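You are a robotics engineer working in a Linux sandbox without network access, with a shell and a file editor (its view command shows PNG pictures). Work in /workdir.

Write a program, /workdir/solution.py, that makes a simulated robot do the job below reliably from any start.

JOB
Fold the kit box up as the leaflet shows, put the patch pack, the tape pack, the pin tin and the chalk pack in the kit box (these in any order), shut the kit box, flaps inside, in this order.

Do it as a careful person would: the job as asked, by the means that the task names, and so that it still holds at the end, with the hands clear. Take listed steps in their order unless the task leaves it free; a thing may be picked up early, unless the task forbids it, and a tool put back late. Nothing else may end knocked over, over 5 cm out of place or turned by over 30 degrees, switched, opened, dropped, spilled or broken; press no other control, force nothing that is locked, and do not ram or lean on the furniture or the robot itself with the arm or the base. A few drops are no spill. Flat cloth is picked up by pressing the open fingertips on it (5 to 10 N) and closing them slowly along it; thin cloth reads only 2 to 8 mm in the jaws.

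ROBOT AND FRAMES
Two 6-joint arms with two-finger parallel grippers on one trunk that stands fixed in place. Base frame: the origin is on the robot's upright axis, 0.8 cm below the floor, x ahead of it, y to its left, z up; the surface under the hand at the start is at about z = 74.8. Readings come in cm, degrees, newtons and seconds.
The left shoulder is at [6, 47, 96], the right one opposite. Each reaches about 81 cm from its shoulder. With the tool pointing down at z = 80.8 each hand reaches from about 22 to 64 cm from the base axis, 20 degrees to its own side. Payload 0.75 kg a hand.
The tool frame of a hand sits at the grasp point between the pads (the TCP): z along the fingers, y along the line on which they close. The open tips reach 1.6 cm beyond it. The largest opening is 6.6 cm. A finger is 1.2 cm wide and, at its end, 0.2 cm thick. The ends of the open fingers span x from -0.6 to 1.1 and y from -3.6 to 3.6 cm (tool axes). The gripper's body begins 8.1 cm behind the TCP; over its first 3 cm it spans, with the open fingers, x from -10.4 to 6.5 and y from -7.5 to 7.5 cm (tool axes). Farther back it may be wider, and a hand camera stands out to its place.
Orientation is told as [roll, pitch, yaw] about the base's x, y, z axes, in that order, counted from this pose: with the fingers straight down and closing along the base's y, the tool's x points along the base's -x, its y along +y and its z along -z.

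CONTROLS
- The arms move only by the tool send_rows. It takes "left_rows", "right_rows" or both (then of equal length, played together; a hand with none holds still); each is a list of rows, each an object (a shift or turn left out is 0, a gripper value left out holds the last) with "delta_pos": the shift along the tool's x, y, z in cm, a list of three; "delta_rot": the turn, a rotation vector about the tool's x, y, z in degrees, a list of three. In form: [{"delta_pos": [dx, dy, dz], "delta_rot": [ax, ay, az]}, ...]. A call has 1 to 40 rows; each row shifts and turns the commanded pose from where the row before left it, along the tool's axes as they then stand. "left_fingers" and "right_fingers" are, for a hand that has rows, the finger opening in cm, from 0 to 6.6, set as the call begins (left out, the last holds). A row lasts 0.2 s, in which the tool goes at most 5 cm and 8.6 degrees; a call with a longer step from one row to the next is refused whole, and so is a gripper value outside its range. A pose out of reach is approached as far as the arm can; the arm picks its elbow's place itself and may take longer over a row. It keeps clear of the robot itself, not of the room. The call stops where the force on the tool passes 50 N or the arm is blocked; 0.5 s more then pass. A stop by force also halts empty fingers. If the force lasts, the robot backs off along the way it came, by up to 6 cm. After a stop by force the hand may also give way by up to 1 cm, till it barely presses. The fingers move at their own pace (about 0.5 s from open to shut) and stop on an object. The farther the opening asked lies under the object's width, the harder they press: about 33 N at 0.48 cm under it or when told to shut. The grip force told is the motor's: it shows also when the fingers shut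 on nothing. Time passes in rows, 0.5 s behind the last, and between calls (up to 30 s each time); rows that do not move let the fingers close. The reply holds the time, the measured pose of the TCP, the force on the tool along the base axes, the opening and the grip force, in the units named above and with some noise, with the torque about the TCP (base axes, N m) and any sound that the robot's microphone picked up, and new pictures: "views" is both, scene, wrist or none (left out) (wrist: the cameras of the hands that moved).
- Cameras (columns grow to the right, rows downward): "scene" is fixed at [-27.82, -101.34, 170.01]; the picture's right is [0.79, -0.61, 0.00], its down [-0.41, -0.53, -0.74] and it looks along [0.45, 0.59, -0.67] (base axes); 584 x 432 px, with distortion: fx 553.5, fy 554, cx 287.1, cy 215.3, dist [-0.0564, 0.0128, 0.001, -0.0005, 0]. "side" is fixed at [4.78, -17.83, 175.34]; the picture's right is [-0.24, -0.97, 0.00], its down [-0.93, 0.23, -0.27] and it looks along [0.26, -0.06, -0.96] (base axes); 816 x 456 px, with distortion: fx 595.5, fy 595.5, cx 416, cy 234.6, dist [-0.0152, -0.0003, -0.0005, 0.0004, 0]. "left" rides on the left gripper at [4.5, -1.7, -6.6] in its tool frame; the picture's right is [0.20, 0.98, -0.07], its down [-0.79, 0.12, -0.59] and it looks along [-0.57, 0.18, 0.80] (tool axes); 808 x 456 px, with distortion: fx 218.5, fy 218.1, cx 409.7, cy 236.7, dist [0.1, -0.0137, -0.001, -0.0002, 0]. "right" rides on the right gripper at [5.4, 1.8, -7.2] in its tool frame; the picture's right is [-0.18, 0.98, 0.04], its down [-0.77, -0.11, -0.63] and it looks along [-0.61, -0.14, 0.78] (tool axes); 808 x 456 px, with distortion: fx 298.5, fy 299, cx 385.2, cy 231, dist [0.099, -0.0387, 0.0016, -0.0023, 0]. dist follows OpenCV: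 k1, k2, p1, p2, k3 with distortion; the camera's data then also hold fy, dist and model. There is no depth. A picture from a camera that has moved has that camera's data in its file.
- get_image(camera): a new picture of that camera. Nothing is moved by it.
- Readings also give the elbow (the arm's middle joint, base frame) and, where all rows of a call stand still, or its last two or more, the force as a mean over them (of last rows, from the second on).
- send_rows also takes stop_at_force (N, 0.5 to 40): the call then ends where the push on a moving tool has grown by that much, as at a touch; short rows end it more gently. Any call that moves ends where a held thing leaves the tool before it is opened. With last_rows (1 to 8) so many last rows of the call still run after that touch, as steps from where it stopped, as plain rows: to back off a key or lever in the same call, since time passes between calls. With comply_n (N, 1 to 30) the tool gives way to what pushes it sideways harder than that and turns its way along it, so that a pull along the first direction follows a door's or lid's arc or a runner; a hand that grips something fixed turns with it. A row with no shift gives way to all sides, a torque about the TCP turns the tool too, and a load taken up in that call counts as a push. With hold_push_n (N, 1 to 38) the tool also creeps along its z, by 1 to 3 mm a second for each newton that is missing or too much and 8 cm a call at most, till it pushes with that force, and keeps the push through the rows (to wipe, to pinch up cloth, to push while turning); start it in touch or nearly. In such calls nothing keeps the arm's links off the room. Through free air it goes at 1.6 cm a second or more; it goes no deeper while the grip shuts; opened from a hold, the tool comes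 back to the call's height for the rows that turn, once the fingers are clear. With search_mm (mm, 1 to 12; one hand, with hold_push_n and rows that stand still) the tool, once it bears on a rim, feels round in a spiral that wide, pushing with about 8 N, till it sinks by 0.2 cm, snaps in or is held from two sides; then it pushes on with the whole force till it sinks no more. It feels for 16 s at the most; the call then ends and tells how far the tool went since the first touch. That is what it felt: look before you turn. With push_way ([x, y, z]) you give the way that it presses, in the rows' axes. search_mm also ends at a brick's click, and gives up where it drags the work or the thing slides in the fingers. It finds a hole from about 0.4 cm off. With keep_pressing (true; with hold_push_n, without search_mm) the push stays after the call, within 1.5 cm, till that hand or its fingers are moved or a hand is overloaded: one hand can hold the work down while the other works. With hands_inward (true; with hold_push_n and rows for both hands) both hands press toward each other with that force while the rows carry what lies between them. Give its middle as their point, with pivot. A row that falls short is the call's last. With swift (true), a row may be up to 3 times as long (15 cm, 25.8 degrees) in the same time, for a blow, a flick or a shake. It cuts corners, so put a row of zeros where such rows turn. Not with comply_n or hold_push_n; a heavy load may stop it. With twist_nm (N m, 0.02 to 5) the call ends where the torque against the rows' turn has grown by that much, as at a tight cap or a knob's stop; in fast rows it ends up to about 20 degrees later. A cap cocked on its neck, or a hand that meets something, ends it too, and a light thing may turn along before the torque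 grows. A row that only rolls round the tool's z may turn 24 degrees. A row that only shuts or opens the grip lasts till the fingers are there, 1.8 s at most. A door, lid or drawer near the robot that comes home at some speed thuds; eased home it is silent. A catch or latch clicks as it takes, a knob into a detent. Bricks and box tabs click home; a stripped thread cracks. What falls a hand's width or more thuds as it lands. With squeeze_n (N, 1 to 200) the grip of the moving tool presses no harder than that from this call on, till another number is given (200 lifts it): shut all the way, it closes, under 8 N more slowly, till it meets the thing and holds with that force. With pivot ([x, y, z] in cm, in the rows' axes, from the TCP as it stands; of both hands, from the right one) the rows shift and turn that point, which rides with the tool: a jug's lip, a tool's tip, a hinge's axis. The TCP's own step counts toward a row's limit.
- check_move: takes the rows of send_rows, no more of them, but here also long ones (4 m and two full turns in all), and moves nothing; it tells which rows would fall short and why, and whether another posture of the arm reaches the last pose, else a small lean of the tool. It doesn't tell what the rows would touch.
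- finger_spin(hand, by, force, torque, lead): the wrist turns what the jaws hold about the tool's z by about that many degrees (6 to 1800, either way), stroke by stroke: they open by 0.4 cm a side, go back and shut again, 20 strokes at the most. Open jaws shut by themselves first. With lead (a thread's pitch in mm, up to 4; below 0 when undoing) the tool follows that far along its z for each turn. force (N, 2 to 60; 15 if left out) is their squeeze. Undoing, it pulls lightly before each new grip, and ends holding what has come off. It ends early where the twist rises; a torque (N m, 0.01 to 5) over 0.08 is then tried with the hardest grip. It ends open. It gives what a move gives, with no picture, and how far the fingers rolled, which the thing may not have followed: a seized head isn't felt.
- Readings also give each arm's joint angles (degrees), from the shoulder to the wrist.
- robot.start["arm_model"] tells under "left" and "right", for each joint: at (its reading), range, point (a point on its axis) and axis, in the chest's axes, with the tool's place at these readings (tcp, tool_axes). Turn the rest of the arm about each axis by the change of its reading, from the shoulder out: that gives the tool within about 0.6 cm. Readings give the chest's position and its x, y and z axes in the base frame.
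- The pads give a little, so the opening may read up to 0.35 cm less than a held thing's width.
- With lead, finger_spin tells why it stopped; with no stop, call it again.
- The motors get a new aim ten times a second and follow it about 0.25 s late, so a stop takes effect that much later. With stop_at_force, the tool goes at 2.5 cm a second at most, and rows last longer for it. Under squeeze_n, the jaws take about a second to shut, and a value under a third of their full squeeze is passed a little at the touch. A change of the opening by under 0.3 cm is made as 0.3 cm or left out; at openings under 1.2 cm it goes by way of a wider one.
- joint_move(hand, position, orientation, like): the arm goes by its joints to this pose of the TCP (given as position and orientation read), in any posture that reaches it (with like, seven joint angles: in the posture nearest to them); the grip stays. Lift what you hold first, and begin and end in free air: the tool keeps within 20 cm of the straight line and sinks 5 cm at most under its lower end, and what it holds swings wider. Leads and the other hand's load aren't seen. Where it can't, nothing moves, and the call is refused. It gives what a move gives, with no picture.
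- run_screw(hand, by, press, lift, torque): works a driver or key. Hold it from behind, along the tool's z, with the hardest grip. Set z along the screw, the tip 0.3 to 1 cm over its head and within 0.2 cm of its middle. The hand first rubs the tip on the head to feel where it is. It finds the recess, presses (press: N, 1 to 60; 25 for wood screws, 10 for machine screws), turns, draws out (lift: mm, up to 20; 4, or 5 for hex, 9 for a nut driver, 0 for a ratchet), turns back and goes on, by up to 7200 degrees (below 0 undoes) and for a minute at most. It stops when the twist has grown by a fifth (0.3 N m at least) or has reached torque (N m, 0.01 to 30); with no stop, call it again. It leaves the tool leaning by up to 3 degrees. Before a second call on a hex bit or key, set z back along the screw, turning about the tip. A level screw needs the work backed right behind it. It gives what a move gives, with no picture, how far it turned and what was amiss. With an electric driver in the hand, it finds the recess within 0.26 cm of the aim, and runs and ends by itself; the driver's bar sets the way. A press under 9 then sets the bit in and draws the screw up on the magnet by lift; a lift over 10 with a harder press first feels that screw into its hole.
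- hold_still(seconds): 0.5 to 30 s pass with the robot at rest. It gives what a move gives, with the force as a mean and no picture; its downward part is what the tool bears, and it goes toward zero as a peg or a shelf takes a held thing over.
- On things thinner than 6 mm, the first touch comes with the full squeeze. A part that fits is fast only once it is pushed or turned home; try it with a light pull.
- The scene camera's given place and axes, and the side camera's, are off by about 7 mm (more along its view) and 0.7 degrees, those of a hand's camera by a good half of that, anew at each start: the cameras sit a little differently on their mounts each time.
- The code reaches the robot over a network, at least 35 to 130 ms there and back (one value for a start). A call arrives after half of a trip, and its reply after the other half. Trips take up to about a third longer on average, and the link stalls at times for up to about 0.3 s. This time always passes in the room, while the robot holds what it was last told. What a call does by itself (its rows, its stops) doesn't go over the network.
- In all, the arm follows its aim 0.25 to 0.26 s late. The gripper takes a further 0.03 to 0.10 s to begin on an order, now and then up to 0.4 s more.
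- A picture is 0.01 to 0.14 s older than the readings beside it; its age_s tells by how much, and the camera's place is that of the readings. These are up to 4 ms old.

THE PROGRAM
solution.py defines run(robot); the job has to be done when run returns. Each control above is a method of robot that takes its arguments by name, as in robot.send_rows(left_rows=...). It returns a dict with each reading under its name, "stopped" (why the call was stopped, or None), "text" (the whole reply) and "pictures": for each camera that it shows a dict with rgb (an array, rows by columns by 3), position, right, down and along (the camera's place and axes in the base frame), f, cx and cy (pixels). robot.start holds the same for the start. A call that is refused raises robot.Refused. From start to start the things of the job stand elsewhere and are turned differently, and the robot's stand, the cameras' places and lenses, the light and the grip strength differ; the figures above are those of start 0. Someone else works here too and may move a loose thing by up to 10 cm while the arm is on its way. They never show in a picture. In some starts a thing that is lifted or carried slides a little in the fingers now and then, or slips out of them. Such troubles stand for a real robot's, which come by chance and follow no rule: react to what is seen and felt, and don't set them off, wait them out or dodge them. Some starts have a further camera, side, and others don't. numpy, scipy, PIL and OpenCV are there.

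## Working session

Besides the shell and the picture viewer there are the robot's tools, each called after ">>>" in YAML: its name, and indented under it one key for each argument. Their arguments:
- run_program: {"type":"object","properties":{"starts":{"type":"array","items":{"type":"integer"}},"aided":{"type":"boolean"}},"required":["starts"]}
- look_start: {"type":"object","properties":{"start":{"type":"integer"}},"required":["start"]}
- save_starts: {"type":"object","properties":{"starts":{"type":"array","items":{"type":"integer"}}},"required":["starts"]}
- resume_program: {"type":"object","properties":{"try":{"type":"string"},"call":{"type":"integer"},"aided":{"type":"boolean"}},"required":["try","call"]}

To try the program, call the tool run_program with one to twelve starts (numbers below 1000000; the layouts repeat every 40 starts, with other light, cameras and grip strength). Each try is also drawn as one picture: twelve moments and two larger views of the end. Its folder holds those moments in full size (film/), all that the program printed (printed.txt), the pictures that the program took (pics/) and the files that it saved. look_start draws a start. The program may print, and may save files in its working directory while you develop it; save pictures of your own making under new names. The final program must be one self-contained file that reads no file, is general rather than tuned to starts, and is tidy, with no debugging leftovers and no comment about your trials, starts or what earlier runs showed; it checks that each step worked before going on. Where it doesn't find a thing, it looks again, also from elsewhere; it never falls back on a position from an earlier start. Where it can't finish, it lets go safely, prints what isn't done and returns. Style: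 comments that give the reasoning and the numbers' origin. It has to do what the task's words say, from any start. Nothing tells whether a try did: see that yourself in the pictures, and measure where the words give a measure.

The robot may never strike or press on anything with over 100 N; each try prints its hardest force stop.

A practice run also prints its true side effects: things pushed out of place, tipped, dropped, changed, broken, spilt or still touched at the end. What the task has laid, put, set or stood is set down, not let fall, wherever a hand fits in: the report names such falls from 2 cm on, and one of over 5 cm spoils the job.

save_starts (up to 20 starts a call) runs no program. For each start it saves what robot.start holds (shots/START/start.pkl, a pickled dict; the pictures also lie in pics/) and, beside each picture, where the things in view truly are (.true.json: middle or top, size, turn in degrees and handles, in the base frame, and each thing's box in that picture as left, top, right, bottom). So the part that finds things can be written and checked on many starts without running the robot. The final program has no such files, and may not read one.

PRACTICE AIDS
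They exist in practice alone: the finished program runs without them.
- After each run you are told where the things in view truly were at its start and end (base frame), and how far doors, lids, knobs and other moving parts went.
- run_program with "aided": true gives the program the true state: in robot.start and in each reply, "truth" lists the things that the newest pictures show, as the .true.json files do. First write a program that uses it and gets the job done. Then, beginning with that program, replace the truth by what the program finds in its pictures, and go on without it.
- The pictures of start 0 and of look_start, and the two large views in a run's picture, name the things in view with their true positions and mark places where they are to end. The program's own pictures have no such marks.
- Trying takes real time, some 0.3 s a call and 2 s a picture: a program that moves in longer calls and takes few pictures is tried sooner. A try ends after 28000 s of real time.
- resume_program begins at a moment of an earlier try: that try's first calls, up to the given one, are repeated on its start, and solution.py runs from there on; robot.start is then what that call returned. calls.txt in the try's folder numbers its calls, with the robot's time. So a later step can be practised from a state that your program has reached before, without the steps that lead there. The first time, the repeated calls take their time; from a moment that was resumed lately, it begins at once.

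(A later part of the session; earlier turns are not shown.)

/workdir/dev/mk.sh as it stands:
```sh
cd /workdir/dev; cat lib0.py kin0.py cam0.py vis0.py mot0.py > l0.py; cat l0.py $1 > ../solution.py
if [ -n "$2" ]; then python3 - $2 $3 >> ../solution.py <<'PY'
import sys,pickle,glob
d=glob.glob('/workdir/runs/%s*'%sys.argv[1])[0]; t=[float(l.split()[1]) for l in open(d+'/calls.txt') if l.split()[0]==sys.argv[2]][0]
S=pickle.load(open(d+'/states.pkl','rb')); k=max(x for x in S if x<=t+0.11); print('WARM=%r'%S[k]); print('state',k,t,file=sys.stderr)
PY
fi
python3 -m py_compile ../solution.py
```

```bash
cd /workdir && wc -l src/*.py && cat src/mk.sh && cat /tmp/o.py
```

```text
   386 src/p1.py
   142 src/p2.py
    99 src/p3.py
   304 src/p4.py
   138 src/p5.py
   425 src/p6.py
   137 src/p7.py
   193 src/p8.py
   234 src/p9.py
  2058 total
# usage: sh src/mk.sh [hook.py ...]
cd /workdir; cat src/p1.py src/p2.py src/p3.py src/p4.py src/p5.py src/p6.py src/p7.py src/p8.py src/p9.py "$@" > solution.py; python3 -m py_compile solution.py
VERBOSE=("raising","bringing","shutting")
FINE=("raising",)
WARM=b'eNrtXXlgE0UXT5qWIEJbDrmh4RBQIfSm5eiLIE3pfXCWljZtk6alTUqSyiHYolAFI4oEFVBUDkX5RFRARSQRREFROUU8MBwiokJAjiKl+XZnk3abpJkFSukxvz826e5v53jz3rw3byfbUs+lup48hHTDgDmGAXq+ziCVLH92GYXles8CuUJniGmp91TJCuUGfS+NLE+bp8oV6ZRyUZYse6pouqygQCRT5aAzBXk5Br2nTFOoNVBFKQV0eZ5K6qpBKdC3UCsUWrnOoO+oKi4sminOyFZr5OLC4gJdnkyjkc006FtnaOTZapVWpynO1hmWGPReiGnQC1U5DGWJIYY33zCKn2V4ypBsGBDDj2kx36D01nvl6GYWyelbPBRhhgVPM1cFev5wQ3x8fLSVAjrE8HSGrAWj/A2vja7cfGUhvP637vMdCZGw8anQpVP2JcDkgzMHT3xztbGn5lrfXvNfMA6bfXpRr3FLwEDdpvcqVBerdAZlG6Uv3QplO3sbBNQfXReM6jxHrnx33fsdJWd6bp/7fPuLxp45szOjk3qb6Ltd3BUjKEP3RbVp127N/kUH4I0H3kv77eczRlWF0svr5HGjZ+6IgkHF5+D9K5rw+ScOQKnHOJVg6mZYo3qrxQ9LP4Ghcd6bfb89bvSJ3rPoPsVZ1Moyg/7eQpmOEm6BulijNVCj6rrBnShRBVeLStnNlaBaP/9DESiWaME7wntULd2g/gihmC13aWBUjhI2eP0z0j3zx2fV8LFnMWwp7ogpU+2rgZxNWlga0wnDPBGtBYtCCW+MPYyp/WxBMWxbkQ+bP8W1c+iE6RAlzYZnTlhxzD1aSJ8th9dWWDDM3T2mw4gCGZgrT2GY56KK4XivKTBnzw0M88X8xyHucCpE3fsHhhn19nQ4/WI2iDt6YuR5brwOhJZ8WNPmDKbMVvumwf8GqiHl+j2YMsUfaeGxh/Ohm7UcU+ZCsxauDcyHggN8TJmHfyyGMe/mwabfcfqZ4VUMqapc2DrpOqb2lr8Xw9jDSnjxRCtMmQcziuHtwwoYG3EFU+ah+ToYEZgJ3x3Dacj5w1q4tDoHOpf9i2HqV0+H2LAcWB5ZgWGO8yuCNs8qYeOTX2OY747WwKJXp0LlVRwz3ksDW4eqQODVEqdL708DT6UKhn37HabMtplaONouD1JKcX1f31oLsx/Ih5RdJzHMUX10sOr3PGh/FDdGG6iZobNFAS1jzYgp13tq5W4n/ITWm969fnqk5NCrsFW96wHJjsQRR+b+NU6Cm/DT/+qlP3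3jOLzRd+1JecUZ45gf2+6Zrt5v7DHM2/xZ6u/GJVfGrHvun2+Nn7SaFLXu9dPGoe+M+jJp5G/wik9mrnjhCXjh7UVP5R4/ZbRN+PxpLtrYgmmj/8akE1/9sf1X41DFQ4L+mb+Cd+gB3yceq4Ah06YpTD0tRmo+3FeeewHEx9YdONTbisrUC6ZTzrb2MpmAwQJl12lfcd7x02i/bvtkyvTUafIK3RS6d372ijmDL0RcMZX+vH+KdXvmd8uvv1ZyMWJwifrZYx9cjXgldIGy+3Y+zJ20bMXG5++z+WSFWpMtdzNEvFrANEmrLNYZFhTrvTR5uUodClruye/M5/GUrWpv6PZ+/FhB5hzo1jNxoM9oLayMXt6xt3GGcUbfHzb90Xu5cXcn/ro/Sx4zhvzU46h8zwrUe6Vf7U3M+vyedV0K2kv2jg2dPHjtX+Cbaz6Z+aMIGzYkLI1v+XObQ8aJL7wZ9+rx08ZLgjXaLOtJo9/5rqvkSedA4/HM+y+d22+ULH1kx9O7dhr/zUj84X39RuOCnK0nvn78lPGVH+cePT/7jC1sUA6qNVSgjePGBjX4rx4LZ9a3xZj7DqMK3tucCDMWeGGYe7tOh37ySOhRwcMwBY/MhG79R0ORQIhhJr6uhSHPxIPlIq7M8WmPw+sHRkL3L9vjpvnOM0E7ZDT0fhNXe9q06eD/Vjwc3n4vhlk6UwudD6VA1C9tMMyHPiuChR2SoPV8XO0/d9XBC6pkaNWrA4aZ+YgGdj6YCM8/9hNmUlx2UgeTn4uH6JM4KRUfVkPZhDiw7uqKYe5OL4bov+Oh1b52GOZ3+9Xwa+cUUCSdxrRzu6wIlpxKhrLPfTFlzjQUQlvJWCh9ASfPJ+ep4NvrKXCxz15M7d9/WwRf7E6CJz5qjSlzzGPFcNo3Dh5/ANf3UJ4KUmenwK9inCsOXFUEf+5NhJ//+BvDfPRZHawbEwuLZnhgal/rqYWK2CQoOI/TZO1MDVzaFg/f7cdpSM99j8KKJdGwJgY3h3g8pIVgUxK0/BdX+/A2WpgZkwTrk3A6fzxAAz1kyZCZiQsuZi0qhELBONimO4hh/rVyGvhvTIT7Rp/FMA0ni+DKjRRI9tyPYfK76yCyIhE837wP06MP+mlhkSERVqfgmKFp06DsvhTYUijAzTbfFsKsLUmw6jXc7M3vMw3ejUmAt9fgygxeNQ2U98fDs+/grCNvcSF8G50MFxbigvRtA6ZBu7Ik+CIWp8mGrCL4X4ex8GYWziOcpkLvvr/EQvcyXN8jFhfBey/EwQ/tcUuEG/epIGlnOnTYhdNk40kVtCsfC2tWXsL0PXNLAezaPw4+OPQnbrG7fwZM3B8JP72Is80p/6jhoQFJoL+CWxoGXSqElH2J8NZi3BhtMepgrCgBynrh5Jn3/KNQ2T8Gvn70G0yZx8MKofeUFNh/7D8Mc/6qArj8QzI8OhTXo916FZTzUiA1qgWGOXVNAVjeSYZT/+HmkHEh06Drc5MgYynOv/fqpYazO8fCxQ44z3Vsgw4WZsbCd+U4ixv9iwb2pqQAfxau7y3u00DXcckwb90FTI8W7NMC/6U4OH8Bt9AftF8DvYJSIPSqABsBaqBfaTL89wuundcuq6F0XzyY21zEtHNTcRF07JAAYb1w/n3RjxoouDgGBupxvnibVQ1zP42H1jzc8n3SR0Ww48Mk+EGNS9v8erwI9gxNgdPpnXGJk3EaCHg+Hu5LwGmdoL0W5v8ZBwEDrmGYb57VQIowETTv4BI8/EUa6JsXD71P4+alQR21EDU6FtZLcQmJ7/lauPFdDPydiUvwfP++Bnw18RD7Hq7v6VYNbJkQC/sG4CT/BdXO6I9iYPYkxiPIlf/Uvjrr8nFazKHQhyWPD3jvlRMjh5sM7fkh/f8dj13jn+z+6M42ZVuhR97m6ZaN5yGPt3/Cuec/Mo5OmTPnst8peGav77wdT8yCxfKRfSzmM1CysWhk6roz8EvSBxf1H39uPDhnTsn2Mydta3zl9drXo6LY3PcTl2+E7z4YNPBy/ib4JGLT4NOH+BJhsmz31nYWeO0z4clN+y9C7+2z0krfuoDWe/ke9CIXt8CvWsi3vup+oY+KvMdtkV0t8wuuj9JtbyF4r938q29HbFw3anvlsxu3f3i0bahO+l7EXz02bW07Z3lE+/e2pB7f/0UEKtLXZZFc1vb5nahbFxQX6wVZ6hn0wl7vpZNlFcgNynv1LbTZsgKZxrCEyYKHuc+Cj2p5z9Afnlg/M1liKKNYeq+iApnblMOx07NfuvSfRLJh2DPvzc7hS7RPZb08bYofWs/rW8hUuQVyLdMiRYFarTFI7e2mTmjUKp0hP0DA4+UHU4dRLTt8lNsyPnK8rW4BnUJhX55RPP/IsPNx9qblqVRyTQ3C3l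3X9+i+mmAjeNLPbFgVCugnNtV/euqKqcvs2xdqQ8Nzf5lku72lQqYRafNy5DU4K4rOKvyD7E1sQ3NQP0RySsYxqfrW9Bn0sIg+wb7z5S6XFLot49ilT89T5dbg/P7B5Z+nHkywcYQ0hxpIVqPvUcldterMyB26fgfsZXsjUo1mtUGnXLbL/OeyBWei7UJjKnBq2Mqd9x3zGpRobzwi1WhZsV6YXZCXPVWeY3i6WN9Cp6RKYAa+VZFMl60UFdGDMcCtfovW3jNKQn2W5pwPkVTpIaVIUklikIi+wm6SQqHo98mXnZgmOVwoe/VqR+aCjuqSTlYk51I/hYcl6KP04Rr1s0tneBFM6VKJXxCCVOLDfKHqa5WtlBVM5VLh648Ni0YdnjdP7NDhiCtbS507HKne2dFlh7/cqW9b1WFhUZ5KpMtT4bsbwXSXF47pLjXNMN1tt5fGt1VfdAZqsOmeUuM+hzI5jVpdSI96/mC6iDABbWeyGdQU4Mp7eDDew//k8citfSrOw5IDByb9pnrN/mm0n3eZzhQUqKe7KNWD6Z/vM7sir8ePCJOYTsxcG/hcDDMfeSrzcpVubvr6cifB1oljJZlPGyU5DyciYehb5uRpdTKVq1kwetUAPo95vFgcwH4SO9vVk9iRNJuAgICAgICAgICAgICAgICAgICAgICAgICAgICAgICAgICAgICAgICAgICAgICAgICAgICAgICAgICAgICAgICAgICAgICAgICAgICAgICAgICAgICAgICAgICAgICAgICgcYNvoo/eRBAEBLcJITqGVZsVAQHBLaE7OpqJIAgICAgICAgICAgICOwQlJLlEgFBXYBJgxdVmxUBAQEBAQEBAQEBAQEBAQEBAQEBAQEBAQO/SvpotVAHobWUOkIFdeBbzdTRx0rkQ9BYIEA664d01lp+N1pQUo6aYarVrAgIGjj4SGd9kM6WVDiY1U0B2aAQWQNU1l5ybc2odkCuzYqAoEEGVNbbVn68a3NXshNqietYZkVA0LBQiwO6eeW/vZLJcomgEQPvgG5K+Z1wUyWT5RJBY8PNOyB35LpYLrleiJHlEkHDxa06oFvwKTe/XGIvxNzFdWS5RHCXUGcO6CZ9yi2WzHG5REDQeBILdZGFuNWI0V1cJ3Q0OQKCRh/X4bMQN1+yrc0VuOUSAUH9487FdXW7XKrRZtxyiYDgbuHOLZfqLLysYYMmslwiaBZZCDzqwrWR5RJB089C3BE/yF7ikeUSQZPPQnDF7ZVMlktsID/sib6K6AMffW2JjhL64IG++jYZcpM3q5tCXWQCyXLJFpkjVWO9VNDpXxs4vSqtkZMbI+o4rqvj5ZK7LESziszRcQaSBhJUT3QCzT9CJIzhSEXNTYbchJN7t4zb2jhBYAt7AGkdms58kKo9jrQO6aUf0ks0SEJzkyE3ctRBXHeXDLYJgwl70EAIkRoCLS4+EpcPUsMSpKJIDf1MTYXcNCLz+v5N+k39fKP5gQl7kBr6ITVEIyNEIwO0GvKRGvog+ZWUNhUyQb3vnm3ysIU9SNVKzEgaSM7oNBKaEOklWJDoSpsKmeBO755tfmZlC3vKkTRowfggNSyxIGnQgvFDaogEI7Q2GTLBnd4925zWVszDF1vYUx/bKRsSuXmjvgelKc9I6Mg8fLGFPRYkDVo81gokDfo0WJE0ypHoaPGUVDYVcrPGrf94tk43pTcNWaIj8/CFCXuQTEpomQiQqvkhmVitSBrlSEVNNLmyqZCbNW71x7NkuVRbdDebVy0Nut98pIY+SEgl9GkBUkM/JCQrLSQhUsMmQW7WqO9guymjBTKoGbzqsIcWhBCpIdCC4CM19EFqWEJLTYDU0A9JrSmQyXKJLJfqBmirgzfz8IUJe+je+yFVs9K9FyK9BFovKRU106KzInJ5EyGT5VJ9ZnuaMtBO6uHMwxcm7KHFUUKroQCpoR86baXFIURqCLQa8pEaNgkySYOTp0t1g8704YaZVx32UDKgtK4CaZ2Z1jor0rpypKImWkUrkYpamgi5meLuPJto0qB/0CO4zkiDCXusSOvKkdaZaK2rRFpnQSpaSqtoBVJRc9Mgk+USWS7VEfxpafxrQquJikxa66xI68qR1ploratEWmehVZQSmw/SyxJaL5sAuTnaT0uyXKoD0bmAiJbGVRNaTdww0VpXibTOgrSulNa6CqR1ZlpFrUhFy5GKNgVyc3+8RJZLdYlMusd/MAm8O6/gfET2QeQSmixAZD9EttJkISJDPZGbexqPLJfqEhK6m+cFyJYqUfBjQbpXSuteBTIPM9I9tAApR4pqumVyQ3NfZLlElkt1B1oQ1u+962mhXy8GexNk8nSJLJfq7ikDsqVjw5HGm5HuoaVTOdI9E617lchnWZDuldKKWn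Hr5AaWxiO/ryaoQ1tCk8r2+no6Wi8Gy51Mfl9NUIdeHvlj+rfc9bJfp4HtfTARBSCoO1tCGbwSXj1tKW1gu/HI+BPUCdCkTL+SUVg5m1dPP3JoWBvGyXKJoO4yeOiVjMJKC9K9Ulr3KpB5mJHuofivHOkebXhIRYXW2yE3rJ8wkeUSQZ1lHZitrfX4y/B6MVjOZLJcIqhDg3qdx+X/i+L/DQhHcsN67wMZf4K6A3qDfT2+TqteDJYrmSyXGgaWBg5mvhh0hqyY1JgXYwY9ZSgzFOs9s2WFWkO6YYDeS5stV8kNei9NXq5SZ9B7FsgV9Ic2L0dukFOn5UUFMw1zKKZQq1MXFclzDPF6T518hs4wMUTA4+mGigJCw8PFwa3oGzOK1No8XZ5aNVQ0OShMHDBkoCggWOwfPlAUFiYOCk5nSGpNnlylk9l4wQHi4IGiwDAxxQoIDBeH2VjTNXlaXYZCrcmWUyxE8hcHUhxxgI1RKJepRHaCvziMujjIXxxAU4KqOOpCqi503T8YXfdnaP6h9tYUyVV5qtyholBxSAhzKleTR/VUY6+cKpM5n6/OU+lEMlVugVxLFRkYKg6lWk7dRzfNn6rXP5BuYUgY3YjQQLrJAQFUY2w1yQuy1NPp+wLFoVRnKQGF0v0JpLqV3grJv4b8gsUhdFMpkVC1hAeKh1SxagpwUEAgzQjxFwdRdGosguw8RxEyPadYgdUcByEOCUGckCBaimGhVSyWGJnehtLHgOomVUsxNMB2zoUYmQsOcgyimx8sDrVLMXAIrQshQ8RhlBSH0O0NDaoWkV2KlGIFUWIeFEzJnx7zwBBxsJ0kQjVoRbKCAvV0kUykK9aoRLIsdbFOpFPKRTq1uqC/VjRLpFbQBQWgagcFBlGf6a2ylXKtTsQaiEHoMnWgagkPpT7sHNkM1HxKsP62ptMFDERCosXncMJ+Nj3doPSQSpY/u4zCcn2bGoZDG6VUMuq+Hc+lDbgilQwUd5h1XLpBKhnPnJHrfR1NiLnjkQ+DaEglw08raEglmeGofPsdLF1Ad8AVBUOEPcsQUQoXltnu8HEwL+aGsyOKVh9pNUJq/MR+w6XLtkbdy7I1hryGbnaHx6RGg/3Lho+T/prf82O5vjXb7AxSSVfU8iB9O2fbM0jBVpm+rZMFMh0famuMZChKrfCk9slPKpmk30vhW6kkrrXtS0KQTUqTD6Ivcj3LMpnyQjfSnZxGjUFC2gCqf1LJFOZuud67po0y/IdHUiK4vFNqGmFvyARmzOT6tk7Wim4xPWBvxZh+zBCYJtqb09bJcBlx/mu7xXjQfq8HM3zU8DraMXPHGZsUjGZmkKRwYwdqKTUAbJtm2G/bh9Q2SlLYbh+uNjUMnB4vpAbT9O1dWDlrwNo52zojMSROejTa2TSwesQyrtlkGGvX4sSDtv4m2JXzXtY0wBQ4cCXdVj+pSfowpWqU7CUZqUjp5PrBNzkdMAVOtqmSqYBZYFNDX3NWQLRSe7Nhnk3HJRN5SDSUWlXPEDQXydiW+Krurv2LnL5cddaJV/OyE08uLy6m/DM9pbzRB0nW5sRjWuo9VbJCyrn30sjytNTgod5mybKniqZToqAGJQedKcjLoTy+TEOFBFRB+R6ePB7t8D2VFMGA/tS3UCsUWrnOoGyj9I3hzTco2z1lSDYMiOHHtKD+6KT3UIQZFjzNnBMou8XHx0dbKaBDDI+KPhaM8jd+Et5p2ooy6HOoe7dNgUuNDyqP/VxmfQbCAvinO8x/0Rgy5KHXPXgvwNpy4TPw74dGOmjRexWqi1Wu6hXMN+T7Uk1bMKrzvg2tdxru7yDZ9J3Pe0N7XDcebT1ni7BHbxNdgIsbYwRl9lujHjh/bf79m/ZBZUzIENnXp41rZ/y+MP6nU8a0lR6jF357DiJbVOxt3/l7yDlwctw7W7fDPot43f9WfwDLA35/FNr/btzz2YXDpVf/ALqqMoP+3kKZLiNbXaAu1qBxd9lsJK5gnLhaL4yOgSeWK6Df+nGjaukJJYIHUT9adzoVBdcX5ELo1gg8eURFJHTtkwM/HOyBJ+8Qj4GKl3PgRetwPDlrdzSs2JkGieO64Mmqw9FQpMiELy8H4sn+n8eAUp8O/1nux5P9xsbAhdUZsOyHvnjy9/ckw2i/8RB2pTeefOFKApydOAmmzuiIJxvHJ8AbNzLh4HEOJbfulwSro1Lh0qMcpLH4yWj48EMlHHzxYTx5z5QoKDQpQPXWKDz5MjVRdf5QDrHzH8KTf1SMAfgqB44ej8KTE2ZHA8zIhH58Dlq34eE48NmTAX0VHEawV3E0PDMyE8S/BeDJ5/VR4PNWBpzL8saTX/hsGDy6NQFyhrXDk3dZpBAxPB0GhPTCk9ekjIJkz0zose5ePPlQPoAsewro7u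/NRfnT4YsOsbD4VGs82eQ7BrpemAJhUj8Og7JhDPQ8IoP8wX04TAVrIiFmqwJyP+6KJx9oEQUJ5enQZREH697SPRI6xitg2wYOI+hdLoWff02HUC0HrTsTHgmLMxSwdGlnPPnINSn8fTId1AkiPNmaEAnTpihg7VoOw11wVApPrE+H9OscZlGDNQo+XZsFJzpzUNGNS6IhcYMcPL/hYLBp2mj4ZY0cUtsMxZO/GBsJ2x5SQPCEtnjy1iejIDFeDoXXHsSTuy2Lgjf/yYEjqR3w5IU9omDhhAzwaMeITq731Mpx8cOCwqjFj30+TPLDxS6nw7xGSayrdm6N9k2VcIgfsnde23X+t/PG8A6KP3/L2Qzrn4o77TvrVdC9uSco/snNsHnBsP4+J85D8t+7j69Nfw6+DGjX/ar3K8bdbfd6RnShYh3hlV/XXD9vZOIH5XWX8ZWtMn9456ddy1f+ZFy18p/TeSk/GZ//I27+0BNWkDABFPxz8oFxWd+UQ9SxKann/z7EBFCC6bKZBrfFMmGkBWyfRoe/HT+ZYj11mrxC9+V6lJz567Lq+mfmL4ySzVOOf3bkcFhCt62XPoOv8u7t9YLn9oX9d76049zuEZo/r/0zo/upEUy8xywj3I5XbekupmFaZbHOsKDYntGiI9qW1H358V7U4R7qm9tGd4/a/JHo5Xyj8n8jNft9NEbeJyPKTv5XbPS4BzLe7v0OfPNg32c3wlPGx061MV1/aBUSRn4Hl6WyWrzsYYlo/YOdJUfODNE8sYovebds7gNH2nKKUFe/94jq/ZCDxpSZHy3u5fWn8eC1s9diZh837tY/2d067xyUrFydMUi5z9jeMO33L7p+Yfyt/Nn7229cbDw74tOi3MEnjEtPF33UN+WsLULN702VWltgajeiE88lgCwiE0quS/EW5zU0HiSRcoiaFI4nPxmZBN6PZcC2KA6ees/4FNDrM2Hx18Pw5C/HJ8OMMbnwZPsxeHLX/snwU8RYGLCbw/wzd1Qy5BxMgzlH+3PwTSHjYfC4RBBxcTdiwVgITsiGLpPT8OQffBKg7zvj4eHzQjx5led42Hg0BQKGcfBNh5XJ8PelNFDNHYgn912QBPL/poC2v4TDcEeNhwfHpUHwNxxKjo6cBIO2ZcG259vjyW0nxsP7PrkgmZqIJ8/+IA4y9DJ47bEwPHnl5CRI3TsFfLM5kP98OgVWvzYFvlwcxMFFbk6GKz8qYN9Xj+DJ361LhCd+nAiff8IhmOzFT4aRs1KhcxIHrVO8mgATLmXCpnUc2nyqfxLMfGYinPPlEMV1eiUZ5pWmQb+YQXhy9w4JYKmcBN3n9ePQjH2JEL5sAuxc2hNP/uypJBg/ZhKEvcwhmDw/Lh72XpsEfls4iK7Xo2Oh7ZUp8HMfDvr8zddJMDBnArw/lsNcVzooGRLvz4C0XhxKXrc2BeYengLmnAEc5Px0Emwtmwin/DjIeWcZJefSdBA8zkF0l95Nhh6jp8DRcxwyA3N+S4TzfpPh+84cZqR31AnwpnAyzArn0EG/IzHwTNIkOCfnQN53KBkil0wCyVIO6520s7Fw/MhE2BbPQTeGl1Ad7J8B3bQcvNWWBTGwTDkR+si74cmVA1PgY59M+P3dUDz54uYEmHdtCoiLOUxfXxdFg/jx8bCmP4dmCF6Kg9Qnp8Bbk7vjyXHtoqFLTBpsuI/DcmD3gDGgK5wM0fdwmOvUq6gR3JkDx+aMwJOF78WAeMFkOCDkoHWTr8XCFe9U+Goqh+Vtx5fiITRpAqxdyaHkwNAE2PTpBPgwuhOeHBwihVd3p4JiAIdZdJskBgTjpkDnEg5tvm97DDybkQY533BII6w4GAVf9E2F7FB/PDni6Vh4OXIKnEzhEATeGyYF0Y7JoLjGIcX0duskeHPqOHhwM4e18CNxUnh5yWT4JYPD9LV1eyIcuD4JFhZzmHJ/ypXC1c8mQ1kYBxWN/zEevh0xBdrND+agG8cjYSxlKb5HB+PJm9+Xwhvh6dBuNocg8PzcWKj0nwhB2lYcIplJ8fDCyFQo2sChGTdWx0EZpMEKLYcQ4sLsOLj4VzbsiOcQ9kj2S6Hvt5OhiweHLKipVQKEUX5wRQmHue7nSins/n0yQBcO+vyINRqW6zKg8gaHmF96XQoRhyfDjZYcSv63RwycfToDsr/mYCkXLkuh58nJIC7jIA1t9xiInJ0BG9pycECbNssgMCoFMr/gkDUq7x0DI1+eAuX5Q/Dk//WPgcFnp4DHKQ7T108xUeA/Lge6lXPw3fEpE4F3/3j4ahiHWTR6WzTEbkmHnOUc9HneunHwV8eJsPwQh2asOxQLp2flwKC+HFZAP1PByfcvpsPI0RxipGe2xMB8v4nwwRoOk/lXTyXA2b2TIcHKIZL5yJwMv/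iPh2FtOSjSOnEsjIlVwv3GSA4R4+djIFqUAVntOYSXnQ9Gw0qFDDp04zDltvokFsK6ToTxizmsBwe9lQAbV4yH3PEckt7TKxKg/YUJECPmYN1vvZAIfL9UGPovh6XH9fmJsLfjZPj1Bgflt0bGwcy4TBDP59DBj99IhIQ2qWD5iYNrO7Q1CR59chK8r+Sgzx8LE+F+nwmw4jAHs/qzTzzM+ITyKe9wyL2HvBILHi9PgH5zOTwsG5IVB33bpUHQPg76vHVtHJz5YyL43cshKuh+IhZi90+CVTkcotysr+JAIqICVwGHYPs1SkUlxybCMxs5PC/oSEnjaF9KGq19OGSolsTBQx3TIDLLlsfO7+uFyTG24D8Vd2n9CIlYKX25x7FhptKJg/7r9NZ4Llnsrz/N/eDvC8cgIeOIJn/777Dn18ELZqw7Dn1/KV300H9/Qd9dbzwLV48a24+dld3Fe79xc/Tb3eadXQu7W07499PnTkJMzz4z3h3zJ7cs9huBPX/Ue1+Eg6OvzX31t7eM0TtS9/ZReUiW//1Op/Vrzxi/DlV3muRzARQHRrcvOeGJcqT5YV6YvC0miW10/ESlAq7UEa8+vN6yfm3Ejwd1/T69sDFi1HroN+/tLyNyx82fmjLutYgjH/oOHDfwp+1nvHs8smnQT9tRqZG4kXKXv86Po+5eUFysF2SpZ6B9l146WVaB3JAfIODx8oOpw6iWL86dt8c0MVliKKMK13sVFchwKfNX/VcOMHpFSY5sejZPlehvGqrK9e/2ACDh6lvYdueg2hQFarXGULXNhDqhUat0NapfFZ2wtfei8bbqBfSDAPblE7+GTUjcNM7eujyVSq6pQZj9UfsRRfKJNoInvSGFVaGA3o5S/aenrpi6zL594aV/JG+npdpub6mQaURotyqbM7Jgwkkfs72JbWgO6odILtMYYlL1rekzaCcMfYJ9578F2xZ9eXECu/Tp9L4nNmdmbrstb36RYOMIaQ41SKxG36OSu2rVuaut1v9aaW+VNyLVaFYbdMplu3ZV6KZ/H2pvF1OBU8PyFo448IY00d54RKrRsmK9MLsgL3uqPMfwdLG+hU5JlcAMfKsimS5bKSqiB2MAB/WNlDC/Z4wzVWkjrb6sxjC8CKYxUklH+yYv2xcd1QudrEjOvcoIblVK8u1V+tk3y/kwX6gqhUV5KpEuT3VTfRwlcVuhKcteYbuqrW3MF6rCVtlKWcFUjp0UHd+aQNdpujxgYI06pZKhz68TUVfYlSsUii9/HdOOqdzhQmSXIW2ZCzoDNdB09dSYz6HMTaNWF6KnYg9Rrc8Xt6RtDO1Tc+UkPKqchL//d4mXr/5xDrrHh15/6KV99k+j/bzLp3GCAvV0FwV7VPXaN+WBOT3eTR4m0cYmbByxPY6ZkTyVeblK9/flPiFu+UjuOMmK/028GjstCUlJ3zInT6uTqVzNhtGrBvB5zOar4oDqzVf5X1ESc7H/aiRNJyAgICAgICAgICAgICAgICAgICAgICAgICAgICAgICAgICAgICAgICAgICAgICAgICAgICAgICAgICAgICAgICAgICAgICAgICAgICAgICAgICAgICAgICAgICAgICAgICAgICAgICAgICAgICAgICAgICAgICBoQOBX0EcfM5EEAcFNQVBOH/1M9LGSPggt9BFKq8yKgICAuwMqwZkVAQFBrXByQO7MioCAAINKbmZFQEDABWS5REBAQEBAQEBA0AAgpKNQ3nAiCAKCW4YALe56ou+WarMiICC4JcxwNCsCgmYeqllpcwA6hci30l7Gx0q8DAEBHoyllNDJdoHVTB39rPRpa7krsyIgIODugNyZ1c2Dj27zRt+LiMwJmhA4OiB3ZnVzBouOYdVmdatOk4DgbuFWLYUr+aZgrjarOnOaBAQNawV0q+QGMhU0K9C95nmiryKi5g1vBXSr5IYaizYd8NGxJTpK6IMA2VL3akfPMisnMkEDj+scyXcEd6LNjQa+1Q6IvdJEpuODTsxwaVZOy1KWWXk4lkxQP4mFu6+ijSsWrWMHhFKdzttIkL0AIpc7mpUT2dGsWElUxgZ9XUaMfGI/d2e55C6gur0nvI0sFq0zBzSc5YCQCTyOpIH64PwDHJZZOZKdtnKxSnYyKyfX5jpiZLu2Zoc7vVyqZeZ3R747bW4gEGEdUAXLAdGdqvELUJonQLbkZ3E0K0cy2wZLHUoe7jpiNOEiRpYNOkWMTT4ZUu9ZiDpwE3c/dV+3YGudGeuAWK8gQD0RIhMAC+ogfcKnwqVZsclmHublBhWuI0aTm4iR5dpMONfmiXVtjRccfUodzPx1kbKoY6d51x2Qt+tFTS0OCGl1iRl1EEkDnUD9EaL+QIWjWTmRHc3KyirZxMO84cp1xMh2ba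VuXBs2GeLtJhnSCFzbTYU99ZiycGpGo8kx4mF21LpyrAOqZDkgM+ogUv5y1x1kmZUTmWVWJseSHc3KybXh39tT6sa18XCuLexmXFvzyATWXdqwqaXBW1YrElvrLFgHVMlyQKwOXkIdpHklVkS2YKXBMiuTQ8mVriNGMy5iZNsgz41r4+Fcm+VmXFuTT1nUrfLfuTT4XXpoG1atSGyts2AdENPmM6iD9O3WStRB+nagT/DRiRpmVe5INuNEV+k6YjS7iRhZrs2Mc234d2dZuLm2prb/Gb/0qLPoqzFuyXANT5YiMVpXgXdApTS5AnXQgiyllCZXoA7SfbPSPCGylxpm5URmmZUFkVklm3CiqyViZLk2kxvXZuLm2sycXBvPxGs+qNusWhNKg9sUiaV1FVgHZGU5IAtNpvvmg0yghD4hQCf80IkaZuVEZpmV2bFkllk5ubZSbnI2uXFtpTjXVnETrq2Z4E5k1ZpEGpzvyVIWltaVYx2QleWAzDTZipS/HFmKmSZbEbnc0aycyCyzMjuW7DpitLiJGFmurRw7KKU411bOzbVtb0a2dCeyak0iDS7szrIlpFk3eNVqaLLrrAsHVMlyQCa6g5VI+SuQpZhpstW1WbHIFkezMjmW7DpitLiJGFmuzeLGtVm4jWA5J9fmHUbiutvPqjX2NLg3SkOV7KvWEKeWW9HX8pp+A2jtpJS/HFmKib5Wia6V0x2kT1jpEzXNyonsZFal1SWbHc3K0bXVEjGyXJvZjWszY10bxxGkr4VlNgdTutNZtUa8G5zvkOW2BTiVrGm71HH+N9m1uoTWXAEyAT90AnkkH2QvJbSRCJAt1TQrCzKrUlr5KxzNqmZBLszKybXVEjGyXJvZjWsz4Vxb5U24NnOzcEu3txeigRjsnUEZK+vglGSoar9TZq6mVrNMgDEdC/2VOiFEZgU1zIp1rcLRrMzIBlmurdRlxFiOjRhZNmhy49pMONdWwc21HaOHtJTXfFDfy//GsBtcsNIhg+ecdWDP1RakVEgZrS4WRq7sxe6GqkzHTOus1bVZ2a9VuTbXEaPFTcTIsmsL1rWV4lxbBTfX1pnXvHD3l/8NcDe4cHZV1kGAeu8sH+esQ61JBpYb4iO993FjL65Mx0TTKmu7VtNUa4kYWa7N4sa1mbm5tnJOrm22iNds0UD0+e7uBkfjLyyvyvHWknWwxTYVyJbMdtUCWrX4SO18qpdOrpMMbLMqce+GTPTXSmfT4SNz9EH3lbiPGFllmt24NjPOtblLhrBs8Cp1rTt51VszfyPQToesgxDZdA1bYi0LqoIdd+lrnxoZCbMtFHRSV5ZZCZAJ+OHckADZix8is0ynhL5PYI8Yy9E1k1tT5ZQMMbtJhji6tu+pvheZmo/WOCXKyHtcqe5/h2yJnXVwWt65SnO5XkO4C4RYZsVzs8BhmRXPWh0xunNDVpostEeM5cisTA5mxUSMLNdWzs21VXBzba1v6a2JjRHk9ci1B5joKT16pM/sdXCSFbh88OI6e1zL0tz1UyGWWQmrI8ZavIDV5ULMtQmwzIpvrY4YrTRZiMjgImJ0cm2l3F3bNl+q4c1DYRrjJoR6AN05QUWVLdXySN9RVnw3W3VqyR47Zp3dpc6ErhdirlPiHPMbPo5mVVIdMQJN5iPX5oPIJXbXxuPs2ir9m1lc19R+OX7byKZ7xNqwWcvvFBx3ytQiqxI3zzMdH8rU8jDHzcNWp/yGgFt+Q4D1LCUOCzGXZoUiRteu7Q8ez7tc0mSXAPX3upWG/Z4T7iulEgezYu+DdtzMWcsmUNey8nO5TcD1DtVatv+4y0hj8xsCl/kNHvf8hj1irM2szut5vLAmmbeqv7dTNv63crF+PMqvdDArW+TnaFYlDmbF2iNdy95q59x6Lb+ZMNW6jcf1M1KO+Q2hm71Jt5Xf4NvMin7IfbzJrATqLFSrdxu8a0Bv+xCg2dTPwazYv8l2NCuem1/t1PLzH8e91bXICtxsLHW98ZtjfkPoMr/Bv/38BnXtOj2knZvIrqE6fjNek3jxMic4vu2DZVY8ZClCR7Pyc2lWtke8DmbF/kGq46/qOOY3eKzfebjeWIrNb/CxW4NuNb9hf9BM02aIGn8m9y6+Ga8JvBscWUoLl2bFfpEVy6wiHMyK/aoDR7NiR4zWW8tv8N0IVsAtv8F3s1n1tvIbVQ+aKdrsTBLXucoV1PvaqkGAZVYosct3bVZhDmbFR5bi42hWrDeIgMuFGMf8Bt/Nj1w55jcEtf0C93bzG/YHzXTqpqixhncNOrHQtJ5bscyqtUuzYr0fjm1Ws6sjRrid/IbAzZu78PkNNApCN7/wu638hu1B82+deY3yBSmN0VIafc68Rs6PZVYorBG4NCt2xDj7dvIbQjfvksTmN3huRo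F/W/kN9oPm4eSBUYMgNxWwzKpzdcTofTv5DZ6b/AafW36D5+aVDLeX37A9aL5CfR3emLY6NAkH1Cz/n2bn28lv8N28ypFjfoPv5hXKt5ffsD1opmn+EhLX3QUH1Mx3z95cfoPvOr8x+ybyGwI377G71fxGjQfNNE3SmAek8Tqgu5QGX+rP/KMTnkFnyIpJjXkxZtBThjJDsd4zW1aoNaQbBui9tNlyldyg99Lk5Sp1Br1ngVxBf2jzcuQGOXVaXlQw0zCHYgq1OnVRkTzHEK/31Mln6AwTJ1OxnW6oKDAgPEgc3oq+MaNIrc3T5alVQ0WTA4eIwwIHioKGiMNDBooC/EPEoQHpDEutyZOrdDIbMUBM0Qb5i8OpY4g4yMaZrsnT6jIUak22nOIEiakyBgWKgwaK/MVDbJRCuUwlsjOoa0FMMWFUbWJ7VYXqQqoq6jp1xX8IIviH0oX4VzWmSK7KU+UOFYWKQ2y9yNXkUT3V2Gv3Fwcw5/PVeSqdSKbKLZBr6SqDxGF0q1DjqBKpegOCxQHUqQBx8EBRWDg6FSYOsdUkL8hST7c1hWIFh1MVUoTAEHF4eisk/xryCxOHok4PEYdQAgqnyrSzasqPkvAQusvBdMUB4XR1DK2mCP1pFpIgVX8Vp4YMKeFRl4PEgQGINCSwisWWYigjRYbjP6SqUSw5htrOuRAkc8FBkqHBjCSrBRkUgPQhOJhWjlBGRQIoiVXJwC7MMJo+KDiQLiAgMFQcYJelCNWhFckKCtTTRTKRrlijEsmy1MU6kU4pF+nU6oL+WtEskVpByzAQVTuI/khvla2Ua3Ui1ligi+gQTg1WuJ0hm4FaT2mw/TJ9+0AbP8DxhP1senor2pa0Iq1apJBphoooUdJNUso0OahYnSjEXxRvUHpIJW/02UvhW32bGuZFm65UMmz/X/N7fpwslYy8tozCcqkkNbfViKLVR+R6X0c7Q3fAv0EIUuPfe1GxUtN9zBn7HSyVYepgEiQ8qclDgSCF08wXud7HwQiZGzxWH6HasEZqPJ824PKO59KkcGEZap1cfy/LIhHZ+D7dgaS/pcYNHyfRX6Uwb9Zx6YYOj8n1rdnGaZBKujLF6ds5W6hBCp8wdejbOtkp06oh9v4OYVK+UvsUKZWklTEdM16x9VAyXmK7FMiQ5XqW/TINtzVTKon6humBJGOmrZfeNS2ZqX/4m0zZpmE0/a/5VCVHbfy2TjbN3DKSIUjB3i5TutnWnLZO9s0M72l7D+yDZbQ9LKKG19HcmTv+oUQ64PJOqeSeDR3oLkmNfyANakUNANv0mV7bR6mq+/YBlOvb1JgE6PFCxYzQt3cxE7AGrJ3zfMB0P9GmqibbfzhhjVjmbNtgRnax6X08U5rUlPU/dInSNdYswRQosmvyaLuUMvRIpeT6wTc5YTAF6uwFBtuF7F1z4kC0qmZXt3+CFekypVbV0wjNRSNicaTbv8hrlObEk7uuzM6TUwPKnnQM+o61zDrFxXLx/wFidKwx'
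```

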